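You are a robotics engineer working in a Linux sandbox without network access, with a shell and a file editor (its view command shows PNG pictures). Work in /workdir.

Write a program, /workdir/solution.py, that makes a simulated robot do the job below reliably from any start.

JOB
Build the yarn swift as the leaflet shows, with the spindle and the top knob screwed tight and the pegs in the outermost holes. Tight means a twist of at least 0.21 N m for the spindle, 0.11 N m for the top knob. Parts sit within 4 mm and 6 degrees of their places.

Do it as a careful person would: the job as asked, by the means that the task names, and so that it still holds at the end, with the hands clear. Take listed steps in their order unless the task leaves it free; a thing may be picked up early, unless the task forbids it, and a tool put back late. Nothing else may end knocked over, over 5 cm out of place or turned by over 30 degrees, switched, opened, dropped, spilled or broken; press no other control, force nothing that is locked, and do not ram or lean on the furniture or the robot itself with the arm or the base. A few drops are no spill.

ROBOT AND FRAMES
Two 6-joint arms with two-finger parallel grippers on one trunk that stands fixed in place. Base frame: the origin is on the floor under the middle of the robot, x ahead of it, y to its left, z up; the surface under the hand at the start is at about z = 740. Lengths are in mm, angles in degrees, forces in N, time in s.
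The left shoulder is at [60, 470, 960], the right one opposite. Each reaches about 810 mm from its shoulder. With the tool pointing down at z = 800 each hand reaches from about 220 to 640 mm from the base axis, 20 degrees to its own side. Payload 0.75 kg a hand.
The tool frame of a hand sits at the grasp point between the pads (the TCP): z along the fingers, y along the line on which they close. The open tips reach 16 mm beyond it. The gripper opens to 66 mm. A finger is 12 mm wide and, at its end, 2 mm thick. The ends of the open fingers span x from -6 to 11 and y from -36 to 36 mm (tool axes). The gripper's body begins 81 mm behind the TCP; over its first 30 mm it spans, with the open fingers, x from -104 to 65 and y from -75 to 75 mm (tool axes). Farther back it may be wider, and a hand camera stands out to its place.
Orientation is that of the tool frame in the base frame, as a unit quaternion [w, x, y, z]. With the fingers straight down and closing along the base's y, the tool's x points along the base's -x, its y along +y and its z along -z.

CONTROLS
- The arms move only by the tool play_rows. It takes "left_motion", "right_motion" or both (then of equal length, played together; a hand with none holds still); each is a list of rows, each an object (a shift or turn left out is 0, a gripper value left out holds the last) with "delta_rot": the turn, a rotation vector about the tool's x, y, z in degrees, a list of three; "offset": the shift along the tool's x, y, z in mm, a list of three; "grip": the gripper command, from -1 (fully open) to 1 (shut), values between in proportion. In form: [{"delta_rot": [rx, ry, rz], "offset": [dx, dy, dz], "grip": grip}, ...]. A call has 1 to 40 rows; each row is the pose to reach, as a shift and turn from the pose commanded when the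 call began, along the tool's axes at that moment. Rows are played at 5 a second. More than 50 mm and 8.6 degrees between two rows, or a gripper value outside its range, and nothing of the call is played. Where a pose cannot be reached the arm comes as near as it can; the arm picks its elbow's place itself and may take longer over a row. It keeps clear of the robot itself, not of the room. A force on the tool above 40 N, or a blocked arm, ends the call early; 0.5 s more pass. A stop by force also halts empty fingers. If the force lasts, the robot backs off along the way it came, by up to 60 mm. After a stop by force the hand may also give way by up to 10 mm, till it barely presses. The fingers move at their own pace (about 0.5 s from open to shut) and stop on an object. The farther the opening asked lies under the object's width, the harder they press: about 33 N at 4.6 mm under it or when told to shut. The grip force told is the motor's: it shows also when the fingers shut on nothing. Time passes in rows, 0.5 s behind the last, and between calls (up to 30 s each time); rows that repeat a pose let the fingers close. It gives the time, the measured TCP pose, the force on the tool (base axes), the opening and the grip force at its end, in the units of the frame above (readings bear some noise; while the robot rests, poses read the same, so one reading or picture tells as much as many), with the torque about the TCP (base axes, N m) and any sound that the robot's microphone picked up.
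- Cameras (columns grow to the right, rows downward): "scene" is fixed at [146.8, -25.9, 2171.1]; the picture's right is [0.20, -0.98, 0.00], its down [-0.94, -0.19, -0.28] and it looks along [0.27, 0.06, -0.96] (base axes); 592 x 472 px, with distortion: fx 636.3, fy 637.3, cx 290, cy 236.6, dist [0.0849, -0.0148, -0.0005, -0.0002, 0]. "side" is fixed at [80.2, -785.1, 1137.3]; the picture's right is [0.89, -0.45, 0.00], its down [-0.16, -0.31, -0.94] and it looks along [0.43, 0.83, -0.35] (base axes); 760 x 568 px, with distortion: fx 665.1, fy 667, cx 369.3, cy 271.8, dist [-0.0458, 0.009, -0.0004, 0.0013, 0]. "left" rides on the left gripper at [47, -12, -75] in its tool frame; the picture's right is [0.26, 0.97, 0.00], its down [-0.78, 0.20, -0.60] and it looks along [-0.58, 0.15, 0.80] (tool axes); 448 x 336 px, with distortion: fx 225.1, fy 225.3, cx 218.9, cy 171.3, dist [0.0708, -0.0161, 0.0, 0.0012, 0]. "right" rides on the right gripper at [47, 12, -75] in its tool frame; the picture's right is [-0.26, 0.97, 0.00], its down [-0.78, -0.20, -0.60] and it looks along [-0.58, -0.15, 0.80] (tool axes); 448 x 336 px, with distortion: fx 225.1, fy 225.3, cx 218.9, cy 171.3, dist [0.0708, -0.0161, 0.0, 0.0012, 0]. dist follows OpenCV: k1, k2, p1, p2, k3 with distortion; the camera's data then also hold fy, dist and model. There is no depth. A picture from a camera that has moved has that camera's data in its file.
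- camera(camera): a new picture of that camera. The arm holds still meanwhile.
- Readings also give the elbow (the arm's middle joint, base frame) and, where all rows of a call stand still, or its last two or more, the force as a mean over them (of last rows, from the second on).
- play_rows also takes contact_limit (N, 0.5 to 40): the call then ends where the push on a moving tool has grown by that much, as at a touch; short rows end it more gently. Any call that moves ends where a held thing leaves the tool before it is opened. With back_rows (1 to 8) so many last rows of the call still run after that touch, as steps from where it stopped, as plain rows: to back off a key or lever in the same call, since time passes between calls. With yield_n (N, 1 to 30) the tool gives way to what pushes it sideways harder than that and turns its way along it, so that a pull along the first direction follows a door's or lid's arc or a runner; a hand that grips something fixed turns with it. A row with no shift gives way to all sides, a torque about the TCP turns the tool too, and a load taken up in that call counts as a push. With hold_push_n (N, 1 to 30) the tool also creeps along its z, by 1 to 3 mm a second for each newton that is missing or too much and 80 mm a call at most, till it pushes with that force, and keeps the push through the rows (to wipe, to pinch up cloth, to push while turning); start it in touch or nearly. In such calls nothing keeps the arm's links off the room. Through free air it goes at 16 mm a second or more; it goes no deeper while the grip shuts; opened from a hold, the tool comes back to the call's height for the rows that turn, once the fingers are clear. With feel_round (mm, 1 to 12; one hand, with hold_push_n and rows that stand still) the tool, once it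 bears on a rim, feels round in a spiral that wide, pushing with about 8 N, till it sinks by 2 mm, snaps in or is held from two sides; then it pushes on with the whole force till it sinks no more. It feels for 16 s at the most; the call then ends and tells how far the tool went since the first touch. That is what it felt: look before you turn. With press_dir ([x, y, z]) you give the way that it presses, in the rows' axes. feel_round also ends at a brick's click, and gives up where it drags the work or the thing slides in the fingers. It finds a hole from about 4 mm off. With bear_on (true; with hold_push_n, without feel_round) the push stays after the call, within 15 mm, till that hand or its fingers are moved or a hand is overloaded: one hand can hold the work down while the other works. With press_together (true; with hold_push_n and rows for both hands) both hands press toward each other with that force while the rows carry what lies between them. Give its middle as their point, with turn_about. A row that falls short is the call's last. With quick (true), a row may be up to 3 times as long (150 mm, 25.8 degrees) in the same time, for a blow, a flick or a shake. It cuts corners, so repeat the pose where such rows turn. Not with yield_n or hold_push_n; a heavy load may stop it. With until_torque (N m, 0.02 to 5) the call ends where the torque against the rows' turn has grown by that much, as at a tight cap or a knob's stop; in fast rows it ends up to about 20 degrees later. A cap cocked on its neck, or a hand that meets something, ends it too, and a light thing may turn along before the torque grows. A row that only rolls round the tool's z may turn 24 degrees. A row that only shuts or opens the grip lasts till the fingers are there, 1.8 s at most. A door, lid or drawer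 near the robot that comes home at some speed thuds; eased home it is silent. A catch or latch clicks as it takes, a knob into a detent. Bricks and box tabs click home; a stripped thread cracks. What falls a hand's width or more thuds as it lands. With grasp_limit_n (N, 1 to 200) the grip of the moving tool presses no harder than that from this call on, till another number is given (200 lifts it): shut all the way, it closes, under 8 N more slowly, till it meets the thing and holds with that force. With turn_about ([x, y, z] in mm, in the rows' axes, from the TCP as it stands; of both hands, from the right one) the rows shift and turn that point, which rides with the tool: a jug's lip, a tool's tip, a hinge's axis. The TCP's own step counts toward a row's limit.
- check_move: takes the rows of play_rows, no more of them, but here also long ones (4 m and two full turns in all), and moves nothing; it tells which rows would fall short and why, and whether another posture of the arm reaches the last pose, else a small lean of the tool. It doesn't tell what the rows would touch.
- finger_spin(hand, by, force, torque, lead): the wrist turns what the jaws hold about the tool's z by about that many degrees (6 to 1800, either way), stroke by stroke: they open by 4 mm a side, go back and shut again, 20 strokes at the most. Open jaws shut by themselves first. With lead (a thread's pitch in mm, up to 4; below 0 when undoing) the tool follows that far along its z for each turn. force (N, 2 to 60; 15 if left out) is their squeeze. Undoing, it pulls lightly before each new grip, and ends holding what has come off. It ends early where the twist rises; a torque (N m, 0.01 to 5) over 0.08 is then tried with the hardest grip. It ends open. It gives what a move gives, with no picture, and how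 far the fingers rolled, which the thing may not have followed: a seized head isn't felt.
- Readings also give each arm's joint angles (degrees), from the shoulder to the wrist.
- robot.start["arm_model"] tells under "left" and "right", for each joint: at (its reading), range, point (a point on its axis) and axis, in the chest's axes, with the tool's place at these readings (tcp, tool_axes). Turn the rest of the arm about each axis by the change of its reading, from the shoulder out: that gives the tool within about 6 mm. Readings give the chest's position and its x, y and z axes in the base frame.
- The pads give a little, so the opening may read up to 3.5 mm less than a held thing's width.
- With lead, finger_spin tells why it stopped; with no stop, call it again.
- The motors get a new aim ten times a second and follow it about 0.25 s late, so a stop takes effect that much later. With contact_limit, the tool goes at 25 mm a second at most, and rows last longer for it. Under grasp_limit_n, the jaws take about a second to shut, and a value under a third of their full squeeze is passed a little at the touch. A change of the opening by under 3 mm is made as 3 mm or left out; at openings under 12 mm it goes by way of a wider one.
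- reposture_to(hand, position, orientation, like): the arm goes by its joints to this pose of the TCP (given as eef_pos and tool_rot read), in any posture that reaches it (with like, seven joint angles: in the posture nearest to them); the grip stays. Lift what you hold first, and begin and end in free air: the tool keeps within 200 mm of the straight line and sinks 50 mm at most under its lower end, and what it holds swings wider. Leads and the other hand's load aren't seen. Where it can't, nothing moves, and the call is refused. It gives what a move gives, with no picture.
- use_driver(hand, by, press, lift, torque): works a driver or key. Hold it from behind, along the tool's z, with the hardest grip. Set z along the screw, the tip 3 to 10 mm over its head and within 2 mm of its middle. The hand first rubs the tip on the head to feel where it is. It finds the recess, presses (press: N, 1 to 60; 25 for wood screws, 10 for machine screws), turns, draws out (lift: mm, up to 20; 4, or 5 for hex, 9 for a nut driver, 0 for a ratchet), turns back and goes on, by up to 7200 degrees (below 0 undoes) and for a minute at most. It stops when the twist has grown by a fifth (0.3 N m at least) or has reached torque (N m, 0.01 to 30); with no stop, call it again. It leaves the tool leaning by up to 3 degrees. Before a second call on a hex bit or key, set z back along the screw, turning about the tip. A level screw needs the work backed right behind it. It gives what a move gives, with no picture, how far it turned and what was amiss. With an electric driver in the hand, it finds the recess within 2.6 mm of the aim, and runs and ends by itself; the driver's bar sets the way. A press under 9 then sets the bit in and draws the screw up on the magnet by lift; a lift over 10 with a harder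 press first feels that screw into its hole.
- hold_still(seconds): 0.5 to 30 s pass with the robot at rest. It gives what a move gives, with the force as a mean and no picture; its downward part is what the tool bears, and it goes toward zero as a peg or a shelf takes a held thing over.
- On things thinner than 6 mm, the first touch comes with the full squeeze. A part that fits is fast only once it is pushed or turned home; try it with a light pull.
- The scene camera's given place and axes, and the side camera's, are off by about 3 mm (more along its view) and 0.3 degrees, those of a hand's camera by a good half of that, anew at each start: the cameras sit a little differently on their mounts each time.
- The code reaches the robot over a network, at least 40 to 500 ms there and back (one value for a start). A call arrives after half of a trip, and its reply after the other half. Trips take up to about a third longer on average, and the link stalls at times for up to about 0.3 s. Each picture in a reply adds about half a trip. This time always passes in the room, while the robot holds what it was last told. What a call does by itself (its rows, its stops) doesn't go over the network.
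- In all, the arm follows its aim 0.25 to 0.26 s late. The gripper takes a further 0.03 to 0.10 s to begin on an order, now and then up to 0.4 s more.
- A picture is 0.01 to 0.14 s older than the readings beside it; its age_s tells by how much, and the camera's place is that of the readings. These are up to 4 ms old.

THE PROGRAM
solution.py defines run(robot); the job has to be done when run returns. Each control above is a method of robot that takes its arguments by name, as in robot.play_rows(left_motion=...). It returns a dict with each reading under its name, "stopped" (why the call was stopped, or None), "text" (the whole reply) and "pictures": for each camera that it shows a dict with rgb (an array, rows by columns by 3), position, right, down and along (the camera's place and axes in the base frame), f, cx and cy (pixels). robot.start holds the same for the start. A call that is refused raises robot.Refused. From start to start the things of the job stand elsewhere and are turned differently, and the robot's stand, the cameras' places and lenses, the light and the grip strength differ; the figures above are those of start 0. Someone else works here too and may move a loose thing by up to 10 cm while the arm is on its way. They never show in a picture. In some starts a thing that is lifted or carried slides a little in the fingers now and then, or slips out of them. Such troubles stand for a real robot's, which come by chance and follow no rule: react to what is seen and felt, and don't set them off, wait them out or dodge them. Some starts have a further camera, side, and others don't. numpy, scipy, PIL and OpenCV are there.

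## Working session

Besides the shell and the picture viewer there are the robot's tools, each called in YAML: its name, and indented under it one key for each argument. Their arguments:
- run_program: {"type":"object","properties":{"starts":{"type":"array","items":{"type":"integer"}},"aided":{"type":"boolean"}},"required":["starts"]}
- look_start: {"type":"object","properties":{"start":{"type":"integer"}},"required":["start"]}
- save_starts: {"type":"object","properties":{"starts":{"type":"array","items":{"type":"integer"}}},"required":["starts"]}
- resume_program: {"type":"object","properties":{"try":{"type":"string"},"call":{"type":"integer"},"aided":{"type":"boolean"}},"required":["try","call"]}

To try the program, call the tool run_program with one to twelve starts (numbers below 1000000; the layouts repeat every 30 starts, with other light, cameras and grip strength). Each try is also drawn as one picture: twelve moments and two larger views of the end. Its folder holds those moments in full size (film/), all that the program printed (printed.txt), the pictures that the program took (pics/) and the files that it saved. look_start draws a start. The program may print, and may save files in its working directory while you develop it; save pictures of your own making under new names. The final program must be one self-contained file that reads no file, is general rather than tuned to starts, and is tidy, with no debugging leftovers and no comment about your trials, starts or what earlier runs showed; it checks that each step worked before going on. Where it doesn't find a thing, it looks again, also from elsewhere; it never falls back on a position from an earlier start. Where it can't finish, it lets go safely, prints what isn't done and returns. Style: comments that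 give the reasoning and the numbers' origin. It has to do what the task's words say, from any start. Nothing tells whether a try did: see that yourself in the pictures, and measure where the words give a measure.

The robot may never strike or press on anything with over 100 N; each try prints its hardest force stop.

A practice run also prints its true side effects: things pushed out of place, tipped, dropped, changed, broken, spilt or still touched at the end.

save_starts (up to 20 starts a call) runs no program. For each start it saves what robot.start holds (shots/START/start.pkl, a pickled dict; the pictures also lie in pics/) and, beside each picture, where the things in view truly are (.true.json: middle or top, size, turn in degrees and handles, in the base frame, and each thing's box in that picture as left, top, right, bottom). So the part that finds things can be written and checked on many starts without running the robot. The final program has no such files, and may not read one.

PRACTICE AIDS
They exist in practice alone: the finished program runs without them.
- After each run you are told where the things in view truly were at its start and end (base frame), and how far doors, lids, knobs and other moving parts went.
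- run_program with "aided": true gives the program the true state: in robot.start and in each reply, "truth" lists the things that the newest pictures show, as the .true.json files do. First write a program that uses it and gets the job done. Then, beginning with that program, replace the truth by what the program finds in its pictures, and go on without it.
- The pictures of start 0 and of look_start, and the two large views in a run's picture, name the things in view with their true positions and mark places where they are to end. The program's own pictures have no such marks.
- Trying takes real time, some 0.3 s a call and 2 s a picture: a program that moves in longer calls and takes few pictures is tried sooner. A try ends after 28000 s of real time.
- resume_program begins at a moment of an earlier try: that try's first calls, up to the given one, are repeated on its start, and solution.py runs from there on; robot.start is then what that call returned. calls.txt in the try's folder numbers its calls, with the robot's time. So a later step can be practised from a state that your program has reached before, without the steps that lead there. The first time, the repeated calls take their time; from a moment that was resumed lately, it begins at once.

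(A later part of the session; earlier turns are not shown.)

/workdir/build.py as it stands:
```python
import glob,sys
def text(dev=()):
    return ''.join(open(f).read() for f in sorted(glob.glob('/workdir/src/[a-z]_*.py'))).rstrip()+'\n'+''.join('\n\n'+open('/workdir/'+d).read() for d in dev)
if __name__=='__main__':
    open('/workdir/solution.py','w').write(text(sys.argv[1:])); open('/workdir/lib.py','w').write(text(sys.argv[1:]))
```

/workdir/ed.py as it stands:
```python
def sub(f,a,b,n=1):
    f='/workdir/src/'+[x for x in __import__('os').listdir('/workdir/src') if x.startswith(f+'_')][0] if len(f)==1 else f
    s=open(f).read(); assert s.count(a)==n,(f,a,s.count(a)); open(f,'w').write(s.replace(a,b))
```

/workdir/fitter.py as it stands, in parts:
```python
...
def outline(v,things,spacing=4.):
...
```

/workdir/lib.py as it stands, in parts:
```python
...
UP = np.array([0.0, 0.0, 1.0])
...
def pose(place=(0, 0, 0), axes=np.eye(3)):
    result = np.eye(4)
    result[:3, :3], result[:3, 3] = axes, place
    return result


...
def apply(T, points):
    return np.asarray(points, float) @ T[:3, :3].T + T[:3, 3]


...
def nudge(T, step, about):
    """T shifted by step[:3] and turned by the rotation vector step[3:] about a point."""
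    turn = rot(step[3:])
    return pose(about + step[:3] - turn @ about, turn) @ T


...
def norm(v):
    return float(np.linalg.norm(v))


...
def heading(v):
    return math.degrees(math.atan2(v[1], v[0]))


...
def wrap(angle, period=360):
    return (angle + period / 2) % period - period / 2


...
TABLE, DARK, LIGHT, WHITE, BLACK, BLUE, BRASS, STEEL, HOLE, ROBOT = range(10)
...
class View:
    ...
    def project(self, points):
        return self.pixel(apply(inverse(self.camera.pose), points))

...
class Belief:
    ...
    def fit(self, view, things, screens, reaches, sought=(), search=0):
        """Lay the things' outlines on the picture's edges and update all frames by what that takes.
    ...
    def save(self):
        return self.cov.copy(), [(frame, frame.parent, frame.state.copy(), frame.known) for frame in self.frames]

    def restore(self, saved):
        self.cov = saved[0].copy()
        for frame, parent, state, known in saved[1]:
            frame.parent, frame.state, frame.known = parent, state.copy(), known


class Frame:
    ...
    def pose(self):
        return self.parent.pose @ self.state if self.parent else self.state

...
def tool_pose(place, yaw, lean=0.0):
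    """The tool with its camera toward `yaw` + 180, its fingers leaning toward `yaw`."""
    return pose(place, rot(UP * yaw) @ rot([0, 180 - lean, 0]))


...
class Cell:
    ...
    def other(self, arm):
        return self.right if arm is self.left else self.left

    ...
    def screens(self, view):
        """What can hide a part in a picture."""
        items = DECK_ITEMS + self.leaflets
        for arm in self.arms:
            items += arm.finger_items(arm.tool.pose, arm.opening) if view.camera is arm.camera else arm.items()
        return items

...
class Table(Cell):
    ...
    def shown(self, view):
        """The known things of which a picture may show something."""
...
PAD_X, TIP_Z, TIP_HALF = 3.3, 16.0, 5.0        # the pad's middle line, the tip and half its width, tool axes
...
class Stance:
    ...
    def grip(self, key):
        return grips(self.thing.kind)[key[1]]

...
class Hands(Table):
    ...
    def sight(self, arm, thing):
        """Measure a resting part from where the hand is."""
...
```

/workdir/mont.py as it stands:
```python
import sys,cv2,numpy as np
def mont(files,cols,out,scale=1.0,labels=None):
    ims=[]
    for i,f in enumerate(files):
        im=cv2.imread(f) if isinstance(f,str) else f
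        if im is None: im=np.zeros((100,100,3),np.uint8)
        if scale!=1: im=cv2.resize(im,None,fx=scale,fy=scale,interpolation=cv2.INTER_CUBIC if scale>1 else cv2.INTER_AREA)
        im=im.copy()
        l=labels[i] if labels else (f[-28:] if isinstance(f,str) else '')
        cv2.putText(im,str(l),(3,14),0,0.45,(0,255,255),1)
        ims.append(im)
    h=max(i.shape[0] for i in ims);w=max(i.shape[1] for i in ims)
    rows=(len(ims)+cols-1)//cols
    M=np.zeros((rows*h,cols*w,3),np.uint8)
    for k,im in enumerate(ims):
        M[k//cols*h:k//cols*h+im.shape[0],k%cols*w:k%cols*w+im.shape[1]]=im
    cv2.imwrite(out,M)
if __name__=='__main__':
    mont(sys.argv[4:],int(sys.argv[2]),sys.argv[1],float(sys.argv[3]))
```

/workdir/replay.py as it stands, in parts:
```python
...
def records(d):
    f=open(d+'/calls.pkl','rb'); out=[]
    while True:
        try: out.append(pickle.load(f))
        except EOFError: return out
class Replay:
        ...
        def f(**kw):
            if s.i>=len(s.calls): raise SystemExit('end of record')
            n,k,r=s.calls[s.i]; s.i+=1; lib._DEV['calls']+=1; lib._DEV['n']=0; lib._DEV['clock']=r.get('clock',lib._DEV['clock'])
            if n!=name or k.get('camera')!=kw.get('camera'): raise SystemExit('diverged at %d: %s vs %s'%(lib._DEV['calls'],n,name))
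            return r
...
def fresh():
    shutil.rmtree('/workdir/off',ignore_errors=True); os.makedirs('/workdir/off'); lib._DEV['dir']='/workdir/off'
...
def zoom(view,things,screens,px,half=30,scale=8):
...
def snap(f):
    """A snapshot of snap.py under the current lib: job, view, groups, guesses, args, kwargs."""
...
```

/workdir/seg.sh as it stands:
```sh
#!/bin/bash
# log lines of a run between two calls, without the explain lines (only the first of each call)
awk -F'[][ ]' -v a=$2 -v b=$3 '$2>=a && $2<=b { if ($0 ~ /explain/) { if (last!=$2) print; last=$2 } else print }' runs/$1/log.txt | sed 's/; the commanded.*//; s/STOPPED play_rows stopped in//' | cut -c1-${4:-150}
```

```bash
cd /workdir && d=runs/033_start32; python3 mont.py v/a.png 3 0.75 $d/fit027_0.jpg $d/fit035_0.jpg $d/fit448_0.jpg $d/fit458_0.jpg runs/033_start40/fit128_0.jpg runs/033_start40/fit136_0.jpg 2>&1 | tail -1; ls runs/033_start40/fit1[23]*; ./seg.sh 033_start40 126 137; ./seg.sh 033_start32 95 105;  d=runs/033_start52; python3 mont.py v/b.png 2 1 $d/fit096_0.jpg $d/fit098_0.jpg $d/fit110_0.jpg $d/fit117_0.jpg; cat t22.py
```

```text
[ WARN:0@0.024] global loadsave.cpp:275 findDecoder imread_('runs/033_start40/fit128_0.jpg'): can't open/read file: check file path/integrity
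runs/033_start40/fit124_0.jpg
runs/033_start40/fit126_0.jpg
runs/033_start40/fit129_0.jpg
runs/033_start40/fit136_0.jpg
runs/033_start40/fit139_0.jpg
[126 216] review []
[126 216] nudged [] blank []
[126 216] drag light arm left 0.0 -30
[129 225] explain [('light arm', 224, 269, '')]
[129 225] sight light arm [ 0.13 -0.23  0.  ]
[133 231] dragged [23.59 -5.99  0.28]
[136 233] explain [('light arm', 242, 286, '')]
[136 233] sight light arm [-1.55  0.86  0.  ]
[136 233] SAVED spindle_136 after call 136
[136 233] fetch spindle 7.97 ('left', 39.52796401614833, (29.5, 39.5, 0.8, False))
[95 187] review []
[95 187] nudged [] blank []
[95 187] drag light arm left 12.0 -20
[98 196] explain [('light arm', 246, 288, '')]
[98 196] sight light arm [-0.76 -0.39  0.  ]
[102 202] dragged [18.53  0.77 -2.75]
[105 204] explain [('light arm', 216, 269, '')]
[105 204] sight light arm [-17.75  -0.22   0.01]
[105 204] SAVED footbar_105 after call 105
[105 204] shift spacer left 0.0 (26, 39, 0.0, False) [515. 245. 740.]
"""t22.py half scale cols RUN:call[:where] ... : zoom on a snapshot after its explain. where: tip | mid"""
import replay,lib,numpy as np,mont,sys,glob
replay.fresh(); ims=[];lab=[]
lib.SHOW=lambda *a:None
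half,scale,cols=map(int,sys.argv[1:4])
for spec in sys.argv[4:]:
    run,call,*w=spec.split(':'); run=run if '_' in run else '032_'+run
    f=sorted(glob.glob('snaps/%s_start%s/%04d_*'%(*run.split('_'),int(call))))[0]
    job,view,groups,guesses,a,k=replay.snap(f)
    t=groups[0][0] if len(groups[0])==1 else groups[-1][0]
    t=next((x.held for x in job.arms if x.held),t)
    if not job.explain(view,groups,guesses,*a,**k):
        job.belief.fit(view,list(dict.fromkeys(job.shown(view)+sum(groups,[]))),job.screens(view),(7,5,3,3),groups[0],(a or [k.get('search',0)])[0])
    ims.append(replay.zoom(view,job.shown(view),job.screens(view),view.project(t.place if w==['tip'] else t.centre),half,scale)); lab.append('%s %s %.0f/%.0f'%(spec,t.kind,t.seen,t.expected))
mont.mont(ims,cols,'v/a.png',1,lab)
```

View /workdir/v/b.png

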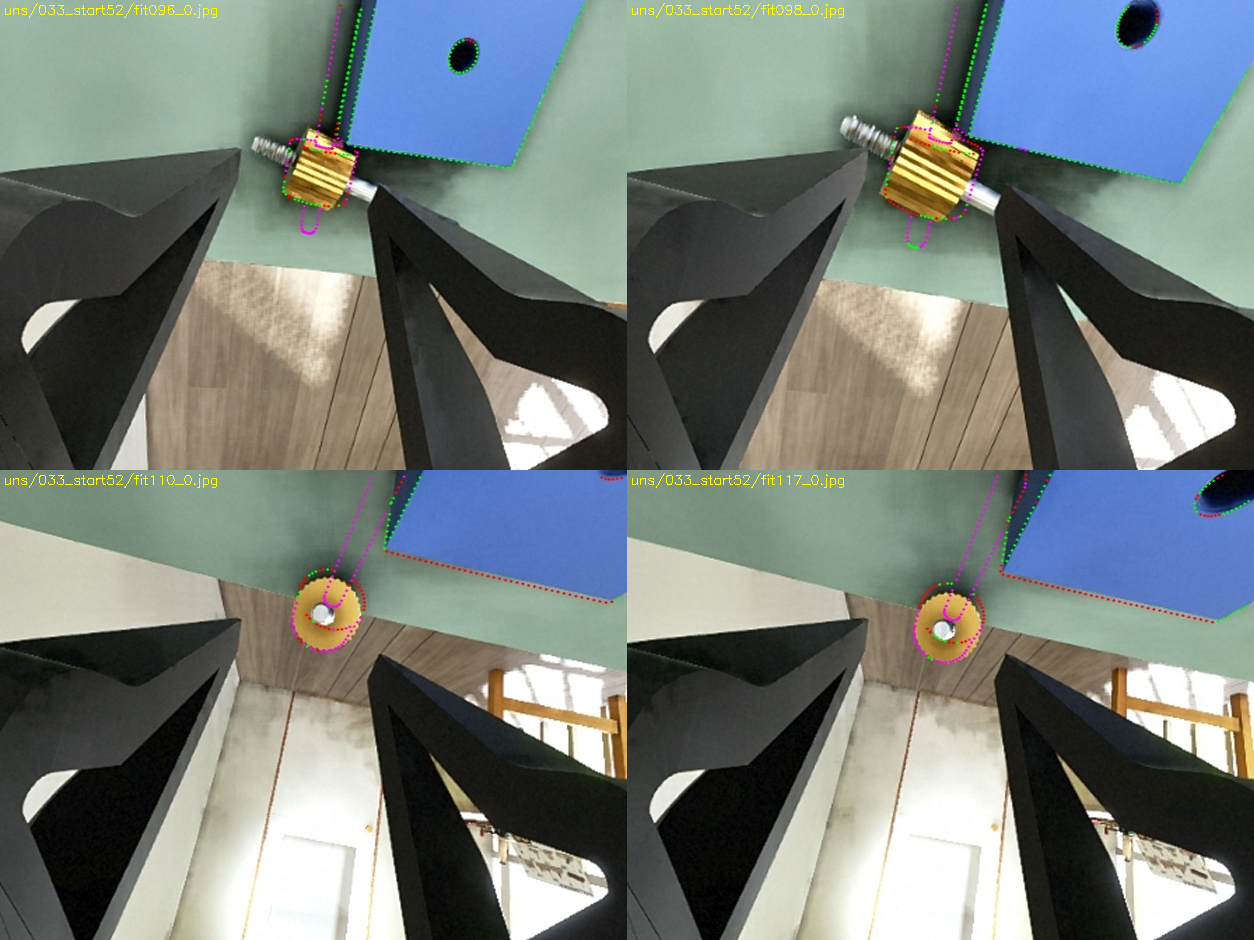

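```bash
cd /workdir && d=runs/033_start32; python3 mont.py v/a.png 3 0.66 $d/fit027_0.jpg $d/fit035_0.jpg $d/fit105_0.jpg $d/fit458_0.jpg runs/033_start40/fit129_0.jpg runs/033_start40/fit136_0.jpg; python3 - <<'EOF'
import replay,numpy as np
for d,a,b in (('033_start32',28,35),('033_start32',99,105),('033_start40',130,136)):
    r=replay.records('runs/'+d)
    for i in range(a,b):
        n,k,x=r[i]
        if n=='play_rows': print(d,i,len(k['left_motion']),np.round(x['left_eef_pos'],1),np.round(x['left_contact_force'],1),x['left_grip_width'],x['stopped'])
EOF
```

```text
033_start32 28 5 [213.2 184.4 776.6] [-0.4  0.4  2.6] 0.0 None
033_start32 29 1 [214.6 182.7 775.8] [-4.4  4.   1.3] 0.0 None
033_start32 30 1 [216.4 180.4 775.8] [ 1.7 -1.7  5.6] 0.0 None
033_start32 31 1 [216.4 180.4 775.7] [-1.4 -1.   9.1] 0.0 None
033_start32 32 5 [232.2 183.1 773.1] [-5.2  2.8  5.1] 0.0 None
033_start32 33 1 [232.2 183.3 773.1] [-1.5  0.7 -0.8] 0.0 None
033_start32 34 5 [231.1 183.6 812.7] [ 0.3  0.6 -4. ] 0.0 None
033_start32 99 5 [214.7 181.4 776.8] [ 0.5 -1.9  3.1] 0.0 None
033_start32 100 2 [214.4 181.6 775.5] [-1.2  1.9 10.6] 0.0 None
033_start32 101 1 [214.4 181.6 775.4] [ 0.7 -1.1 13.3] 0.0 None
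033_start32 102 6 [233.8 182.2 773.2] [-3.2  2.3  7. ] 0.0 None
033_start32 103 1 [234.8 182.4 772.6] [ 2.5 -0.6 -1.3] 0.0 None
033_start32 104 5 [234.5 181.2 814.4] [-0.8  1.6 -4.5] 0.0 None
033_start40 130 4 [226.1 260.3 773.6] [ 0.4 -0.7  2.4] 0.0 None
033_start40 131 2 [226.4 260.4 773.2] [-2.9  5.4 16. ] 0.0 None
033_start40 132 1 [226.2 260.3 773.3] [0.4 1.1 8.1] 0.0 None
033_start40 133 8 [249.6 254.4 773.2] [-11.5   4.1  21.8] 0.0 None
033_start40 134 1 [248.8 254.9 773.4] [-0.8  0.2 -3.8] 0.0 None
033_start40 135 5 [248.9 254.  816.4] [ 0.   0.4 -4.3] 0.0 None
```

View /workdir/v/a.png

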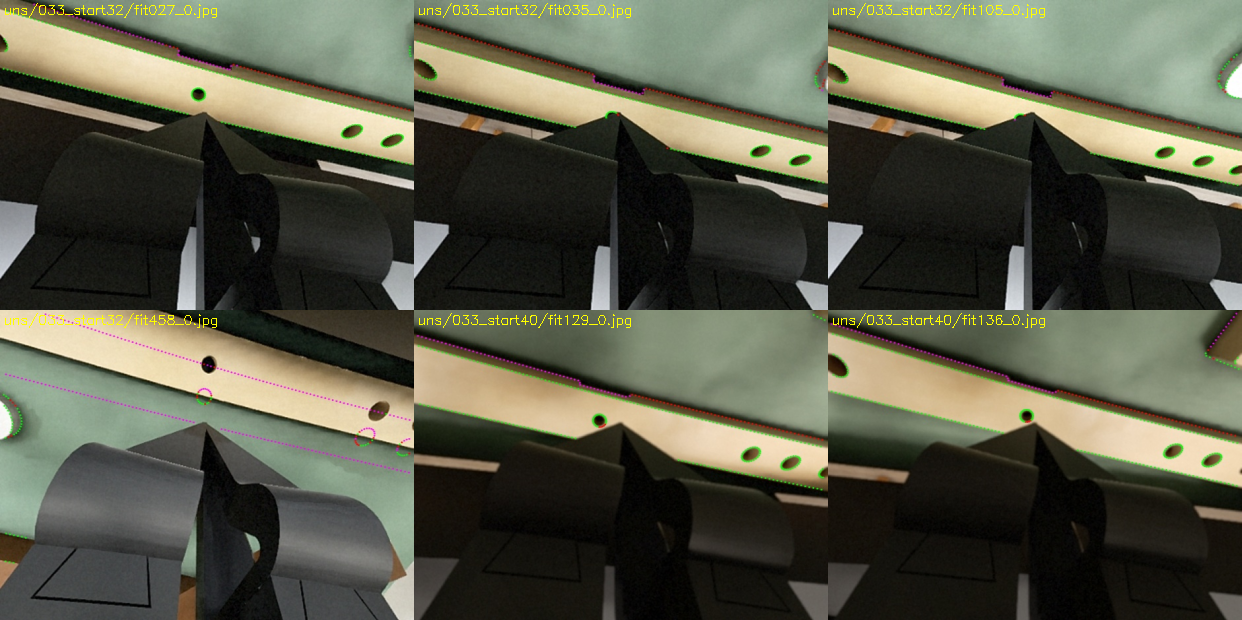

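```bash
cd /workdir && ./seg.sh 033_start43 24 42 170; echo; ./seg.sh 033_start41 24 34 170;  ./seg.sh 033_start41 233 244 170; echo; ./seg.sh 033_start30 22 31 170; ./seg.sh 033_start30 243 254 170; echo; ./seg.sh 033_start56 222 234 170; echo; ./seg.sh 033_start40 24 34 170; grep -a 'find spindle' runs/033_start52/log.txt | head -2
```

```text
[24 70] explain [('spacer', 39, 46, '')]
[24 70] SAVED basebar_24 after call 24
[24 70] site 0.43 [450.  85. 740.] 40.0
[24 70] fetch base bar 0.61 ('left', 11.997324897949369, (44, 57, 0.0, False))
[26 77] explain [('base bar', 134, 145, '')]
[26 77] sight base bar [ 0.57  0.15 -0.  ]
[28 79] explain [('base bar', 0, 160, 'blank')]
[28 79] find base bar True [(0.36, 0.62, array([410.,   9.])), (0.35, 0.36, array([479., -22.])), (0.35, 0.3, array([542., -64.]))]
[28 79] TROUBLE base bar the base bar is not as it was
[33 89] review []
[33 89] nudged [('base bar', array([ 1.25, -4.05, -0.  ]))] blank []
[33 89] SAVED basebar_33 after call 33
[33 89] site 0.74 [440.  95. 740.] 40.0
[33 89] fetch base bar 0.77 ('left', 11.99905745414651, (44, 57, 0.0, False))
[35 99] explain [('base bar', 79, 161, 'blank')]
[35 99] find base bar True [(0.81, 0.91, array([431.,  -4.])), (0.76, 0.37, array([350.,  30.]))]
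[35 99] TROUBLE base bar the base bar is not as it was
[40 112] review []
[40 112] nudged [] blank []
[40 112] SAVED basebar_40 after call 40
[40 112] site 0.45 [450.  85. 740.] 40.0
[40 112] fetch base bar 1.15 ('left', 11.999422886610517, (44, 57, 0.0, False))
[42 120] explain [('base bar', 145, 146, '')]
[42 120] sight base bar [-0.83  0.48 -0.  ]

[24 71] explain [('spacer', 2, 41, 'blank')]
[24 71] SAVED basebar_24 after call 24
[24 71] site 1.12 [465.  75. 740.] 40.0
[24 71] fetch base bar 2.08 ('right', 24.000669884445017, (44, 57, 0.8, False))
[27 86] explain [('base bar', 1, 127, 'blank')]
[27 86] find base bar True [(0.88, 0.8, array([426., -30.])), (0.71, 0.39, array([ 423., -100.])), (0.7, 0.4, array([431.,  30.]))]
[27 86] TROUBLE base bar the base bar is not as it was
[32 96] review [('base bar', 26, 51), ('spacer', 3, 10)]
[32 96] nudged [] blank ['base bar']
[32 96] find base bar True [(0.91, 0.87, array([441.,   8.]))]
[32 96] find spacer False [(0.54, 0.36, array([487., -55.])), (0.33, 0.43, array([472., -37.])), (0.3, 0.45, array([477.,  76.])), (0.56, 0.44, array([480., -64.])), (0.3
[32 96] find spacer False [(0.54, 0.37, array([487., -55.])), (0.36, 0.45, array([508., 327.])), (0.34, 0.07, array([205.,  53.])), (0.55, 0.41, array([480., -64.])), (0.
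[33 96] find spacer True [(0.74, 0.77, array([482., -60.])), (0.78, 0.95, array([488., -71.]))]
[33 96] SAVED basebar_33 after call 33
[33 96] site 1.05 [455.  65. 740.] 40.0
[33 96] fetch base bar 0.99 ('left', 12.000368886625353, (44, 57, 0.0, False))
[233 505] review []
[233 505] nudged [] blank []
[233 505] SAVED spacer_233 after call 233
[233 505] fetch spacer 9.02 ('left', 38.09121867568504, (26, 39, 0.0, False))
[235 515] explain [('spacer', 24, 50, '')]
[235 515] find spacer True [(0.72, 0.27, array([468., -53.])), (0.52, 0.91, array([483., -61.])), (0.76, 0.34, array([453., -57.]))]
[235 515] TROUBLE spacer the spacer is not as it was
[240 527] review []
[240 527] nudged [] blank []
[240 527] SAVED spacer_240 after call 240
[240 527] fetch spacer 3.92 ('right', 24.000030496569877, (26, 39, 0.0, False))
[242 533] explain [('spacer', 36, 42, '')]
[242 533] sight spacer [-0.42 -0.07 -0.  ]
[244 535] explain [('spacer', 46, 51, '')]
[244 535] sight spacer [ 0.04  0.24 -0.  ]

[22 66] review []
[22 66] nudged [] blank []
[24 71] explain [('spacer', 0, 45, 'blank')]
[24 71] TROUBLE base bar the spacer and the knob are not told apart
[29 79] review [('spacer', 0, 10)]
[29 79] nudged [] blank ['spacer']
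[29 79] find spacer True [(0.86, 0.72, array([688., 303.])), (0.88, 0.97, array([691., 295.]))]
[31 84] explain [('spacer', 12, 44, '')]
[31 84] SAVED basebar_31 after call 31
[31 84] site 1.24 [495. 155. 740.] 50.0
[31 84] shift washer left 0.0 (32, 45, 0.0, False) [495. 300. 740.]
[243 493] review []
[243 493] nudged [] blank []
[243 493] SAVED spacer_243 after call 243
[243 493] fetch spacer 7.16 ('left', 51.668288377643876, (26, 39, 0.0, False))
[243 493] shift spacer left 44.67 (26, 39, 0.0, False) [420. 345. 740.]
[245 499] explain [('spacer', 19, 49, 'blank')]
[245 499] find spacer True [(0.71, 0.47, array([681., 311.])), (0.62, 0.87, array([689., 303.])), (0.73, 0.34, array([660., 313.])), (0.57, 0.64, array([680., 299.]))]
[245 499] TROUBLE spacer the spacer is not as it was
[250 508] review []
[250 508] nudged [] blank []
[250 508] SAVED spacer_250 after call 250
[250 508] fetch spacer 2.79 ('left', 23.999963975174808, (26, 39, 0.0, False))
[252 514] explain [('spacer', 38, 42, '')]
[252 514] sight spacer [-0.93  0.68 -0.  ]
[254 515] explain [('spacer', 45, 51, '')]
[254 515] sight spacer [-0.08  0.1  -0.  ]

[225 485] explain [('base bar', 231, 239, ''), ('spacer', 15, 42, '')]
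[225 485] TROUBLE spacer the spacer is not seen on the swift
[230 496] review []
[230 496] nudged [] blank []
[230 496] SAVED spacer_230 after call 230
[232 502] explain [('base bar', 231, 241, ''), ('spacer', 17, 34, '')]
[232 502] seated spacer [ 0.15 -0.07 -0.31] [ 0.32 -0.09  0.  ]
[234 509] review []
[234 509] nudged [] blank []
[234 509] SAVED washer_234 after call 234
[234 509] fetch washer 4.34 ('right', 33.99996448407572, (32, 45, 0.0, False))

[24 69] explain [('spacer', 13, 40, '')]
[24 69] SAVED basebar_24 after call 24
[24 69] site 2.44 [410. 115. 740.] 0.0
[24 69] shift knob left 0.0 (29.5, 42.5, 0.0, False) [450. 375. 740.]
[26 73] explain [('knob', 38, 39, '')]
[26 73] sight knob [-0.13 -0.2  -0.  ]
[28 75] explain [('knob', 0, 48, 'blank')]
[28 75] find knob False []
[28 75] TROUBLE base bar the knob is not as it was
[33 84] review []
[33 84] nudged [] blank []
[33 84] find knob True [(0.84, 0.99, array([334., 226.]))]
[33 84] SAVED basebar_33 after call 33
[33 84] site 1.46 [410. 105. 740.] 80.0
[33 84] shift washer left 0.0 (32, 45, 0.0, False) [465. 360. 740.]
[3 9] find spindle block True [(0.91, 0.93, array([522., 440.]))]
[3 9] find spindle True [(0.57, 0.78, array([572., 515.])), (0.53, 0.58, array([594., 495.]))]
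```

```bash
cd /workdir && cat snap.py && export OMP_NUM_THREADS=1 OPENBLAS_NUM_THREADS=1 && (for s in 30 32 39 40; do python3 snap.py 033_start$s; done > off_a.txt 2>&1 & for s in 41 43 52 56; do python3 snap.py 033_start$s; done > off_b.txt 2>&1; wait; cat off_a.txt off_b.txt)
```

```text
"""Replay runs with their own code and dump the job at each explain: snaps/RUN/CALL_N.pkl"""
import sys,os,importlib.util,pickle
run=sys.argv[1]; d='/workdir/runs/'+run
src=d+'/solution.py' if os.path.exists(d+'/solution.py') else '/workdir/lib.py'
spec=importlib.util.spec_from_file_location('lib',src); lib=importlib.util.module_from_spec(spec); sys.modules['lib']=lib; spec.loader.exec_module(lib)
import replay
out='/workdir/snaps/'+run; os.makedirs(out,exist_ok=True); lib._DEV['dir']=out
open(out+'/log.txt','w').close()
lib.SHOW=lambda *a:None; lib.SAVE=lambda *a:None
old=lib.Table.explain; n=[0]
def hook(self,view,groups,guesses=(),*a,**k):
    caller=sys._getframe(1).f_code.co_name
    big={x:view.__dict__.pop(x) for x in ('colour','grey','likely')}
    self.snap=dict(view=view,groups=groups,guesses=list(guesses),a=a,k=k,caller=caller)
    r,self.robot=self.robot,None
    pickle.dump(lib._flat(self),open('%s/%04d_%s_%s_%d.pkl'%(out,lib._DEV['calls'],caller,'+'.join(g[0].kind.replace(' ','') for g in groups),n[0]),'wb')); n[0]+=1
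    self.robot=r; del self.snap; view.__dict__.update(big)
    return old(self,view,groups,guesses,*a,**k)
lib.Table.explain=hook
try: lib.run(replay.Replay(d))
except SystemExit as e: print(run,e)
print(run,lib._DEV['calls'],n[0])
The swift is built.
033_start30 729 159
Stopped because no hand can take the light arm to its place. Not done: fit the light arm, fit the washer, fit the knob, fit the peg, fit the peg, fit the peg, fit the peg.
033_start32 563 103
The swift is built.
033_start39 757 171
The swift is built.
033_start40 745 165
The swift is built.
033_start41 755 151
The swift is built.
033_start43 665 145
Stopped because the spindle is not as it was. Not done: fit the spindle, fit the spacer, fit the washer, fit the dark arm, fit the light arm, fit the washer, fit the knob, fit the peg, fit the peg, fit the peg, fit the peg.
033_start52 170 32
The swift is built.
033_start56 710 153
```

```bash
cd /workdir && export OMP_NUM_THREADS=1; ls snaps/033_start56 | grep spacer | tr '\n' ' '; python3 t22.py 35 6 3 033_56:225 033_56:232 033_56:213 032_9:271 031_7:243 031_3:200 2>&1 | tail -3; sed -n 1,305p src/b_vision.py | sed -n '/^class Outline/,/^class Plan/p'
```

```text
0024_tell_apart_spacer_0.pkl 0203_sight_spacer_37.pkl 0205_sight_spacer_38.pkl 0209_clasp_spacer_39.pkl 0211_check_load_spacer_40.pkl 0213_check_load_basebar+spacer_41.pkl 0215_check_load_basebar+spacer_42.pkl 0225_watch_basebar+spacer_43.pkl 0232_watch_basebar+spacer_44.pkl class Outline:
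    """Points 4 px apart on the visible edges at which a thing meets another material or its top meets its side."""

    def __init__(self, view, things, screens):
        camera = view.camera.pose
        to_camera = inverse(camera)
        items = [(s, to_camera @ T) for thing in things for s, T in thing.items()]
        owners = np.array([i for i, thing in enumerate(things) for _ in thing.solids])
        pieces = []
        for i, (solid, T) in enumerate(items):
            if solid.traced:
                faces = solid.edges[:, 2:]
                facing = (solid.normals @ inverse(T)[:3, 3] + solid.offsets > 0)[faces]
                rise = (solid.normals @ (camera @ T)[2, :3])[faces]
                top, sharp = (rise > 0.7) & facing, (solid.normals[faces].prod(1).sum(1) < 0.5)
                crease = facing.all(1) & top.any(1) & sharp & (solid.material in (DARK, LIGHT, WHITE, BLUE, BRASS))
                k = crease | (facing[:, 0] != facing[:, 1])
                corners = apply(T, solid.corners)
                # A point on the inner side of each edge: the solid's middle, or for a crease that of its top.
                top_normal = solid.normals[faces[np.arange(len(faces)), top.argmax(1)]]
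                mid = solid.corners.mean(0) - crease[:, None] * top_normal * (
                    (solid.corners.mean(0) - solid.corners[solid.edges[:, 0]]) * top_normal).sum(1)[:, None]
                pieces.append((corners[solid.edges[k, 0]], corners[solid.edges[k, 1]], np.full(k.sum(), i),
                               apply(T, mid[k]), crease[k], ~top.any(1)[k], rise[k].min(1) < -0.7))
        items += [(s, to_camera @ T) for s, T in screens]
        pieces = list(map(np.concatenate, zip(*pieces)))
        ahead = np.maximum(pieces[0][:, 2], pieces[1][:, 2]) > 16
        a, b, source, mid, crease, flank, bottom = (piece[ahead] for piece in pieces)
        for end, other in ((a, b), (b, a)):            # cut the edges off 15 mm before the lens
            k = end[:, 2] < 15
            end[k] += (other[k] - end[k]) * ((15 - end[k, 2]) / (other[k, 2] - end[k, 2]))[:, None]
        length = np.linalg.norm(a[:, :2] / a[:, 2:] - b[:, :2] / b[:, 2:], axis=1) * view.focal[0] / 4
        count = np.where(length > 0.08, np.ceil(length), 0).astype(int)
        edge = np.repeat(np.arange(len(count)), count)
        along = (np.arange(len(edge)) - np.repeat(np.cumsum(count) - count, count) + 0.5) / count[edge]
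        along = along * a[edge, 2] / (along * a[edge, 2] + (1 - along) * b[edge, 2])
        points = a[edge] + (b[edge] - a[edge]) * along[:, None]
        k = view.shows(view.pixel(points))
        points, edge = points[k], edge[k]
        # Rays just inside and outside the edge tell whether it can be seen, and against what.
        outward = unit(np.cross(a[edge], b[edge]))
        outward *= -np.sign((outward * mid[edge]).sum(1))[:, None] * points[:, 2:] / view.focal[0]
        rays = np.vstack([points + px * outward for px in (-0.7, 1.0, 2.5)])
        hits = first_hits(items, rays / rays[:, 2:]).reshape(3, -1)
        materials = np.array([s.material for s, _ in items] + [TABLE])
        inner, outer = materials[source[edge]], materials[hits[1]]
        k = ((hits[0] == source[edge]) & (outer == materials[hits[2]]) & (outer != ROBOT)
             & np.where(crease[edge], hits[2] == source[edge], inner != outer) & ~((inner == ROBOT) & (outer == BLACK)))
        points, edge, outward, self.inner, self.outer = points[k], edge[k], outward[k], inner[k], outer[k]
        self.pixels = view.pixel(points)
        normals = unit(view.pixel(points + 0.01 * unit(b[edge] - a[edge])) - self.pixels) @ [[0, -1], [1, 0]]
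        self.normals = normals * np.sign((normals * (view.pixel(points + outward) - self.pixels)).sum(1))[:, None]
        gain = np.stack([((view.pixel(points + 0.01 * axis) - self.pixels) * self.normals).sum(1) * 100
                         for axis in np.eye(3)], 1) @ camera[:3, :3].T
        # How far each point moves across its edge, in px, for a twist about the base frame's origin.
        places = apply(camera, points)
        self.lever = np.c_[gain, np.radians(np.cross(places, gain))]
        self.owner, self.flank, self.crease = owners[source[edge]], flank[edge], crease[edge]
        self.ripple = np.array([s.ripple for s, _ in items])[source[edge]] * view.focal[0] / points[:, 2]
        # Contact shadows blur the edges that lie on the table.
        self.share = (length / np.maximum(count, 1))[edge] * np.where(bottom[edge] & (places[:, 2] < TABLE_Z + 3), 0.3, 1)
        # Light may leave a crease faint, and steel mirrors the table: it is no surprise if these are missed.
        self.sure = np.where(self.crease, 0.5, np.where((self.inner == STEEL) | (self.outer == STEEL), 0.3, 1))

    def inside(self, view, pixels):
        """For a row of pixels at each point, the chance that they show the material on the edge's inner side."""
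        chance = np.zeros(pixels.shape[:2], np.float32)
        for material, rival, flank in set(zip(self.inner, self.outer, self.flank)):
            k = (self.inner == material) & (self.outer == rival) & (self.flank == flank)
            # A side in shade loses its colour; so does a polished face that glares.
            shades = {DARK, BLACK} if flank and rival not in (DARK, BLACK, HOLE) and material != BLACK else set()
            if (material == BRASS and rival in (TABLE, DARK, BLUE)) or (material, rival, flank) == (DARK, TABLE, False):
                shades |= {LIGHT, WHITE}
            rivals = [TABLE if rival in (material, HOLE) else rival]
            chance[k] = sample(view.chance({material} | shades, rivals), pixels[k])
            if material == BLACK:          # a deep shadow is nearly black too, but less so
                grey = sample(view.grey, pixels[k])
                chance[k] *= np.clip((0.87 - grey / (np.percentile(grey, 80, axis=1)[:, None] + 1)) / 0.3, 0, 1)
        return chance

    def best_shift(self, view, chosen, reach):
        """The shift in the picture that lays the chosen points best on their edges, and its score."""
        steps = np.arange(-reach, reach + 1, 2.0)
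        shifts = np.stack(np.meshgrid(steps, steps), -1).reshape(-1, 2)
        inner, outer = (self.inside(view, (self.pixels + px * self.normals)[:, None] + shifts) for px in (-2.5, 2.5))
        score = (self.share * chosen) @ (inner * (1 - outer))
        score /= 1 + 0.3 * (shifts ** 2).sum(1) / reach ** 2
        return shifts[score.argmax()], score.max()

    def measure(self, view, reach):
        """How far outward, within `reach` px, the picture has each edge, and how clear it is (0 to 1)."""
        steps = np.arange(-reach - 3, reach + 3.01, 0.5)
        pixels = self.pixels[:, None] + self.normals[:, None] * steps[None, :, None]
        along = 0.8 * (self.normals @ [[0, -1], [1, 0]])[:, None]
        colour = (sample(view.colour, pixels + along) + sample(view.colour, pixels - along)) / 2
        chance, n, rows = self.inside(view, pixels), len(steps) - 12, np.arange(len(pixels))
        # A hole may show anything that is not its rim; a face ends at a crease or a hole where its colour does.
        holes, before_holes = self.inner == HOLE, self.outer == HOLE
        chance[holes] = unlike(colour[holes], colour[holes, -4:])
        chance[before_holes] *= 1 - unlike(colour[before_holes], colour[before_holes, :4])
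        chance[self.crease] *= 1 - unlike(colour[self.crease], colour[self.crease, 2 * reach - 4:2 * reach])
        inner, outer = (sum(chance[:, first + i:first + i + n] for i in range(5)) / 5 for first in (0, 8))
        # Where shade leaves the material in doubt, it counts that the inner side is far likelier than the outer.
        match, steps = np.maximum(inner * (1 - outer), (inner - outer) / (inner + outer + 0.25)), steps[6:6 + n]
        slope = np.linalg.norm(colour[:, 7:7 + n] - colour[:, 5:5 + n], axis=2)
        best = (match * np.sqrt(slope) / (1 + (steps / reach) ** 2)).argmax(1)
        # The middle of the colour's change, 2 px to either side, places the edge to a fraction of a pixel.
        profile = np.stack([colour[rows, best + i] for i in range(2, 11)], 1)
        change = profile[:, -1] - profile[:, 0]
        rise = np.maximum((np.diff(profile, axis=1) * change[:, None]).sum(2), 0) ** 2
        offset = steps[best] + rise @ (np.arange(8) * 0.5 - 1.75) / (rise.sum(1) + 1e-9)
        contrast = np.linalg.norm(change, axis=1)
        return offset, np.clip((match[rows, best] - 0.15) / 0.4, 0, 1) * np.clip((contrast - 6) / 20, 0, 1)


class Plan:
```

View /workdir/v/a.png

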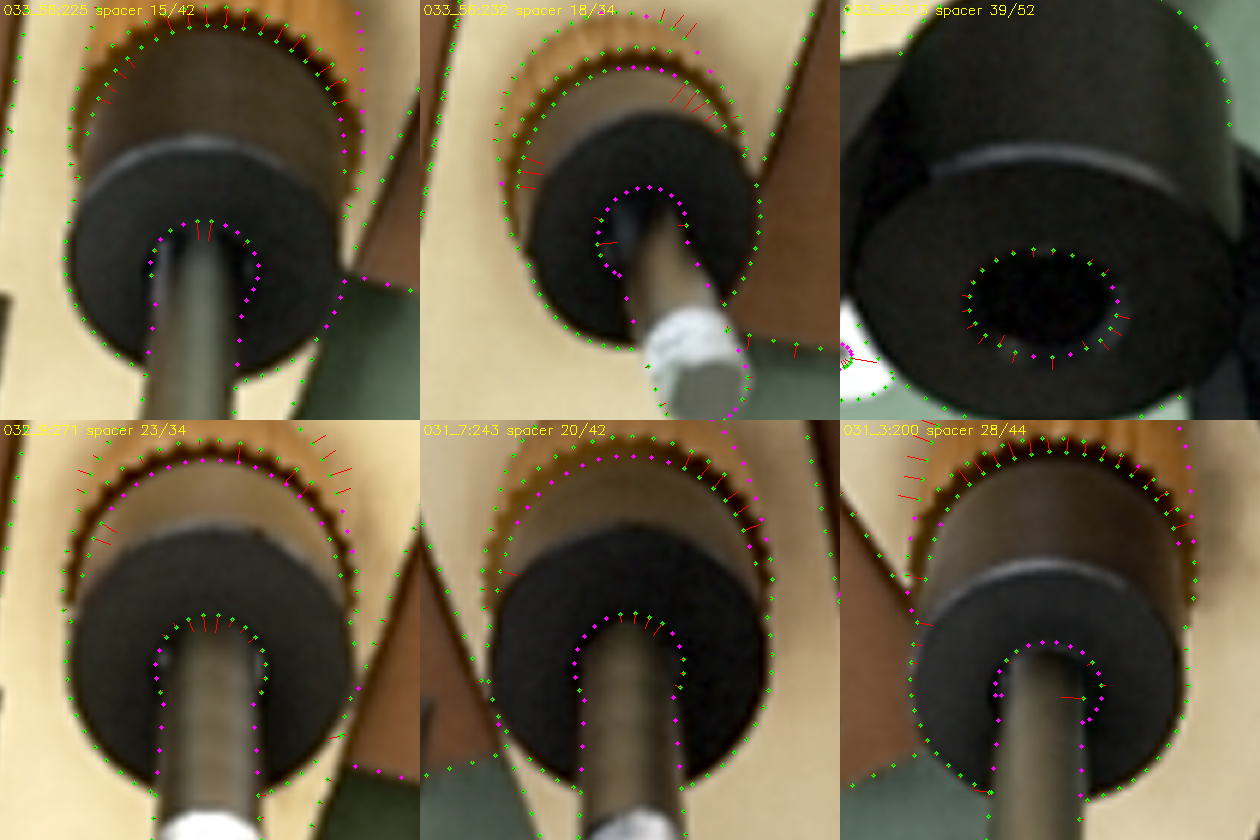

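```bash
cd /workdir && cat > e5.py <<'EOF'
from ed import sub
sub('b','''        # Light may leave a crease faint, and steel mirrors the table: it is no surprise if these are missed.
        self.sure = np.where(self.crease, 0.5, np.where((self.inner == STEEL) | (self.outer == STEEL), 0.3, 1))
''','''        # Light may leave a crease faint; steel mirrors the table, and black and brass each other. It is no
        # surprise if these are missed.
        mirrored = (self.inner == STEEL) | (self.outer == STEEL) | ((self.inner == BLACK) & (self.outer == BRASS))
        self.sure = np.where(self.crease, 0.5, np.where(mirrored, 0.3, 1))
''')
sub('h','''            if thing.kind in ("spindle", "peg"):       # from far, one end is easily taken for the other
                middle = apply(thing.pose, [0, 0, 29.6]) if thing.kind == "spindle" else thing.centre
                guesses = [{thing: nudge(thing.pose, np.r_[0, 0, 0, UP * 180], middle)}]
''','''            # From far, a peg's ends look alike, and of the spindle little shows but its grip.
            turns = {"peg": [180], "spindle": [180, *range(12, 360, 12)]}.get(thing.kind, [])
            middle = apply(thing.pose, [0, 0, 29.6]) if thing.kind == "spindle" else thing.centre
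            guesses = [{thing: nudge(thing.pose, np.r_[0, 0, 0, UP * turn], middle)} for turn in turns]
''')
sub('h','''                # The tips stand ahead of the middle hole, so that the bar trails behind them.
                tool = tool_pose([0, 10 * np.sign(distance), top], yaw, pitch) @ pose([-PAD_X, 0, -TIP_Z])
''','''                # The tips' lowest edge goes on the middle hole, whose rim it hooks.
                tool = tool_pose([0, 0, top], yaw, pitch) @ pose([-PAD_X - TIP_HALF * np.sign(pitch), 0, -TIP_Z])
''')
sub('f','''        least = 0.5 if view.camera in self.cameras.values() else 0.4
        for rest, period in attitudes:
''','''        far = view.camera in self.cameras.values()
        for rest, period in attitudes:
            odds = 0.6 if far and rest is not attitudes[0][0] else 1
''')
sub('f','''score * thing.support * (thing.support > least)''','''odds * score * thing.support * (thing.support > 0.4 + 0.1 * far)''')
sub('f','''        # A fixed camera shows a thing in so few pixels that chance edges fit nearly half of its outline.
''','''        # A fixed camera shows a thing in so few pixels that chance edges fit nearly half of its outline, and
        # an unusual attitude often as well as the true one.
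''')
EOF
python3 e5.py && python3 build.py dev_log.py && cat > t35.py <<'EOF'
"""sight() on the snapshots of sights."""
import replay,lib,numpy as np,sys,glob,os,time
from multiprocessing import Pool
lib.SHOW=lambda *a:None
def one(f):
    logs=[]; lib.LOG=lambda *a: logs.append(a)
    job,view,groups,guesses,a,k=replay.snap(f)
    for t in job.things: t.touched=getattr(t,'touched',False)
    t=groups[0][0]; job.view=lambda n:view; before=t.pose; t0=time.time()
    try: job.sight(job.left,t); r='ok'
    except lib.Trouble: r='LOST' if not t.known else 'refound'
    ex=[l[1][0] for l in logs if l[0]=='explain']
    top=sorted(ex,key=lambda e:-(e[1]-.3*e[2]))[:2]
    return '%s %s %s turn %.0f shift %.0f first %s top %s %.0fs'%(f.split('/')[1],os.path.basename(f)[:4],r,lib.wrap(lib.heading(t.pose[:,2])-lib.heading(before[:,2])),lib.norm(t.place-before[:3,3]),ex[0][1:3],[e[1:3] for e in top] if len(ex)>1 else '',time.time()-t0)
if __name__=='__main__':
    with Pool(2) as p: print('\n'.join(x for x in p.map(one,sorted(sum((glob.glob('snaps/'+p) for p in sys.argv[1:]),[]))) if 'top [' in x))
EOF
export OMP_NUM_THREADS=1 OPENBLAS_NUM_THREADS=1; python3 t35.py '03*/*sight_spindle*.pkl'
```

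```text
031_start0 0126 ok turn 1 shift 1 first (57, 78) top [(57, 78), (56, 76)] 4s
031_start19 0098 ok turn -1 shift 1 first (66, 89) top [(66, 89), (63, 90)] 4s
031_start3 0074 ok turn -0 shift 1 first (67, 90) top [(67, 90), (49, 67)] 2s
031_start7 0117 ok turn -0 shift 1 first (55, 81) top [(55, 81), (47, 65)] 3s
032_start0 0107 refound turn -0 shift 21 first (3, 59) top [(8, 64), (6, 59)] 4s
032_start0 0114 ok turn 0 shift 1 first (62, 83) top [(62, 83), (62, 84)] 3s
032_start0 0116 ok turn 0 shift 0 first (79, 108) top [(79, 108), (70, 102)] 5s
032_start0 0132 ok turn -0 shift 2 first (66, 90) top [(66, 90), (61, 87)] 4s
032_start0 0135 ok turn -0 shift 1 first (46, 67) top [(46, 67), (40, 55)] 4s
032_start0 0137 ok turn -1 shift 1 first (44, 75) top [(44, 75), (36, 57)] 5s
032_start0 0144 ok turn -179 shift 59 first (47, 66) top [(65, 84), (47, 66)] 0s
032_start0 0153 ok turn 0 shift 1 first (61, 86) top [(61, 86), (44, 63)] 4s
032_start13 0078 ok turn 0 shift 1 first (49, 66) top [(50, 66), (49, 66)] 6s
032_start9 0110 ok turn -1 shift 1 first (46, 73) top [(46, 73), (28, 52)] 5s
032_start9 0117 ok turn 0 shift 10 first (55, 75) top [(55, 75), (53, 72)] 6s
032_start9 0124 ok turn 0 shift 4 first (39, 71) top [(39, 71), (33, 54)] 6s
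032_start9 0131 ok turn -1 shift 1 first (51, 77) top [(51, 77), (31, 54)] 6s
032_start9 0133 ok turn 1 shift 4 first (55, 85) top [(55, 85), (34, 59)] 5s
033_start32 0181 ok turn 0 shift 0 first (52, 77) top [(52, 77), (45, 61)] 4s
033_start39 0109 ok turn -0 shift 0 first (58, 82) top [(59, 82), (58, 82)] 5s
033_start39 0111 ok turn 0 shift 0 first (70, 102) top [(71, 102), (70, 102)] 3s
033_start39 0128 ok turn -0 shift 1 first (75, 100) top [(75, 100), (47, 70)] 2s
033_start40 0141 ok turn -0 shift 0 first (67, 92) top [(67, 92), (49, 70)] 4s
033_start52 0096 ok turn 4 shift 7 first (44, 78) top [(44, 78), (30, 54)] 3s
033_start52 0098 ok turn 1 shift 3 first (48, 94) top [(48, 94), (36, 66)] 2s
033_start52 0110 ok turn 93 shift 39 first (14, 59) top [(34, 75), (32, 70)] 2s
033_start52 0117 ok turn 96 shift 45 first (13, 60) top [(33, 66), (33, 67)] 2s
033_start52 0124 ok turn 93 shift 41 first (15, 58) top [(34, 73), (34, 74)] 3s
033_start52 0131 ok turn 92 shift 37 first (19, 62) top [(36, 75), (33, 69)] 3s
033_start52 0138 ok turn 93 shift 42 first (13, 58) top [(35, 76), (34, 76)] 3s
033_start52 0145 ok turn 92 shift 39 first (15, 59) top [(35, 68), (32, 65)] 3s
033_start52 0152 ok turn -86 shift 35 first (18, 59) top [(32, 72), (31, 69)] 2s
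033_start52 0159 ok turn 92 shift 37 first (14, 60) top [(34, 74), (34, 74)] 3s
033_start52 0166 ok turn 91 shift 38 first (13, 60) top [(33, 76), (31, 71)] 2s
033_start56 0104 ok turn -1 shift 1 first (58, 84) top [(58, 84), (42, 62)] 3s
```

```bash
cd /workdir && cat > t36.py <<'EOF'
import replay,lib,numpy as np,mont,glob
from lib import *
replay.fresh(); lib.SHOW=lambda *a:None
ims=[];lab=[]
for call in (96,98):
    job,view,groups,guesses,a,k=replay.snap(glob.glob('snaps/033_start52/%04d*'%call)[0])
    t=groups[0][0]; saved=job.belief.save(); mid=apply(t.pose,[0,0,29.6])
    print(mid,heading(t.pose[:,2]))
    for turn in (0,wrap(165-heading(t.pose[:,2])),wrap(-15-heading(t.pose[:,2]))):
        t.state=nudge(t.pose,np.r_[0,0,0,UP*turn],mid)
        job.belief.fit(view,job.shown(view),job.screens(view),(7,5,3,3),[t],16)
        ims.append(replay.zoom(view,job.shown(view),job.screens(view),view.project(mid),70,3)); lab.append('%d %.0f/%.0f'%(turn,t.seen,t.expected))
        job.belief.restore(saved)
mont.mont(ims,3,'v/a.png',1,lab)
EOF
python3 t36.py; sed -n '1,/^class Outline/p' src/b_vision.py
```

```text
[566.52 486.52 754.78] -95.46038003885612
[562.56 489.28 754.44] -91.05001634841376
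# ---------------------------------------------------------------- pictures

# Each material's colour over the table's colour in the same picture (which cancels light and colour cast),
# the range that shade and highlight scale it by, and its scatter as a share of its brightness.
PALETTE = [(TABLE, (1.0, 1.0, 1.0), 0.3, 1.5, 0.035),
           (DARK, (0.92, 0.48, 0.34), 0.3, 1.4, 0.06),
           (DARK, (1.15, 0.72, 0.64), 0.8, 1.25, 0.04),       # with a sheen
           (LIGHT, (1.9, 1.45, 1.3), 0.45, 1.35, 0.04),
           (WHITE, (2.05, 1.75, 2.0), 0.5, 1.3, 0.03),
           (BLACK, (0.3, 0.27, 0.28), 0.0, 2.1, 0.04),
           (BLUE, (0.42, 0.56, 1.3), 0.25, 1.5, 0.08),
           (BRASS, (1.25, 0.75, 0.28), 0.3, 1.9, 0.07)]
RIVALS = {LIGHT: [TABLE, DARK]}        # sheen on dark wood looks like light wood in shade
STRAY = 0.002                          # the likelihood of a colour that fits no material
TABLE_GREEN = np.array([118.0, 142.0, 118.0])


def is_green(colours):
    red, green, blue = np.moveaxis(colours.astype(np.float32), -1, 0)
    return (green > 1.06 * red) & (green > 1.02 * blue) & (green > 60) & (blue > 0.65 * green)


def table_colour(rgb):
    """The colour of the well-lit part of the green table."""
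    colours = cv2.blur(rgb, (5, 5))[::3, ::3]
    colours = colours[is_green(colours)]
    if len(colours) < 100:
        return TABLE_GREEN
    return np.median(colours[colours[:, 1] >= np.percentile(colours[:, 1], 40)], 0)


def classify(rgb):
    """For each material, how likely it is to give each pixel's colour."""
    table, colour = table_colour(rgb), cv2.GaussianBlur(rgb.astype(np.float32), (0, 0), 0.6)
    likely = np.zeros((ROBOT + 1,) + rgb.shape[:2], np.float32)
    for material, ratio, dimmest, brightest, scatter in PALETTE:
        typical = (table * ratio).astype(np.float32)
        # Where red is burnt out, the blue channel still tells the shade.
        shade = np.where(colour[..., 0] > 248, colour[..., 2] / typical[2], colour @ typical / (typical @ typical))
        shade = np.clip(shade, dimmest, brightest)
        miss = colour - np.minimum(shade[..., None] * typical, 255)
        spread = 2.5 + scatter * shade * norm(typical)
        likely[material] += (1 + (miss * miss).sum(-1) / spread ** 2 / 4) ** -3 / (20 * scatter) ** 2
    likely[ROBOT] = likely[BLACK]
    # Steel mirrors its surroundings: it is whatever has no colour of its own.
    likely[STEEL] = likely[WHITE] + likely[BLACK] + STRAY
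    return likely


def sample(image, pixels):
    pixels = pixels.astype(np.float32)
    return cv2.remap(image, pixels[..., 0], pixels[..., 1], cv2.INTER_LINEAR, borderMode=cv2.BORDER_REPLICATE)


def unlike(rows, references):
    """For rows of colours, how clearly each differs from the mean of its row's references (0 to 1)."""
    mean = references.mean(1, keepdims=True)
    return np.clip((np.linalg.norm(rows - mean, axis=2) / (np.linalg.norm(mean, axis=2) + 10) - 0.08) / 0.22, 0, 1)


def camera_pose(picture):
    u, _, v = np.linalg.svd(np.array([picture["right"], picture["down"], picture["along"]], float).T)
    return pose(picture["position"], u @ v)


class View:
    """A picture, its lens, and the frame of the camera that took it."""

    def __init__(self, picture, camera):
        self.camera, self.rgb = camera, np.ascontiguousarray(picture["rgb"])
        self.focal = np.array([picture["f"], picture.get("fy", picture["f"])])
        self.centre = np.array([picture["cx"], picture["cy"]])
        self.dist = np.array(picture.get("dist", np.zeros(5)), float)
        self.size = np.array(self.rgb.shape[1::-1])
        self.colour = self.rgb.astype(np.float32)
        self.grey, self.likely = self.colour.mean(2), classify(self.rgb)

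    def chance(self, materials, rivals):
        """For each pixel, the chance that it shows one of the materials rather than a rival or something stray."""
        own = self.likely[list(materials)].sum(0)
        return own / (own + self.likely[list(rivals)].sum(0) + STRAY)

    def pixel(self, points):
        """Pixels of points given in the camera's frame."""
        x, y = np.moveaxis(points[..., :2] / np.maximum(points[..., 2:], 1e-3), -1, 0)
        k1, k2, p1, p2, k3 = self.dist
        r2 = np.minimum(x * x + y * y, 2.2)        # the lens polynomial holds only inside the picture
        gain = 1 + r2 * (k1 + r2 * (k2 + r2 * k3))
        return np.stack([x * gain + 2 * p1 * x * y + p2 * (r2 + 2 * x * x),
                         y * gain + 2 * p2 * x * y + p1 * (r2 + 2 * y * y)], -1) * self.focal + self.centre

    def project(self, points):
        return self.pixel(apply(inverse(self.camera.pose), points))

    def shows(self, pixels):
        return ((pixels > 3) & (pixels < self.size - 4)).all(-1)

    def mask(self, items):
        """The pixels that posed solids cover."""
        image, to_camera = np.zeros(self.rgb.shape[:2], np.uint8), inverse(self.camera.pose)
        share = np.linspace(0, 1, 12)[:, None, None]
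        for solid, T in items:
            corners = apply(to_camera @ T, solid.corners)
            points = (corners[solid.edges[:, 0]] * share + corners[solid.edges[:, 1]] * (1 - share)).reshape(-1, 3)
            points = points[points[:, 2] > 5]
            if len(points) > 2:
                cv2.fillConvexPoly(image, cv2.convexHull(np.round(self.pixel(points)).astype(np.int32)), 1)
        return image


def first_hits(items, rays):
    """For rays from the camera, the index of the first solid that each meets, or -1."""
    depth, hit, directions = np.full(len(rays), np.inf), np.full(len(rays), -1), unit(rays)
    for i, (solid, T) in enumerate(items):
        mid = apply(T, solid.mid)
        near = mid @ mid - solid.radius ** 2
        k = np.nonzero(directions @ mid > math.sqrt(near))[0] if near > 0 else np.arange(len(rays))
        if len(k):
            normals = solid.normals @ T[:3, :3].T
            slope = rays[k] @ normals.T
            reach = (normals @ T[:3, 3] - solid.offsets) / np.where(np.abs(slope) < 1e-12, 1e-12, slope)
            enter = np.where(slope <= -1e-12, reach, 0).max(1)
            met = (enter < np.where(slope > -1e-12, reach, np.inf).min(1)) & (enter < depth[k])
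            depth[k[met]], hit[k[met]] = enter[met], i
    return hit


class Outline:
```

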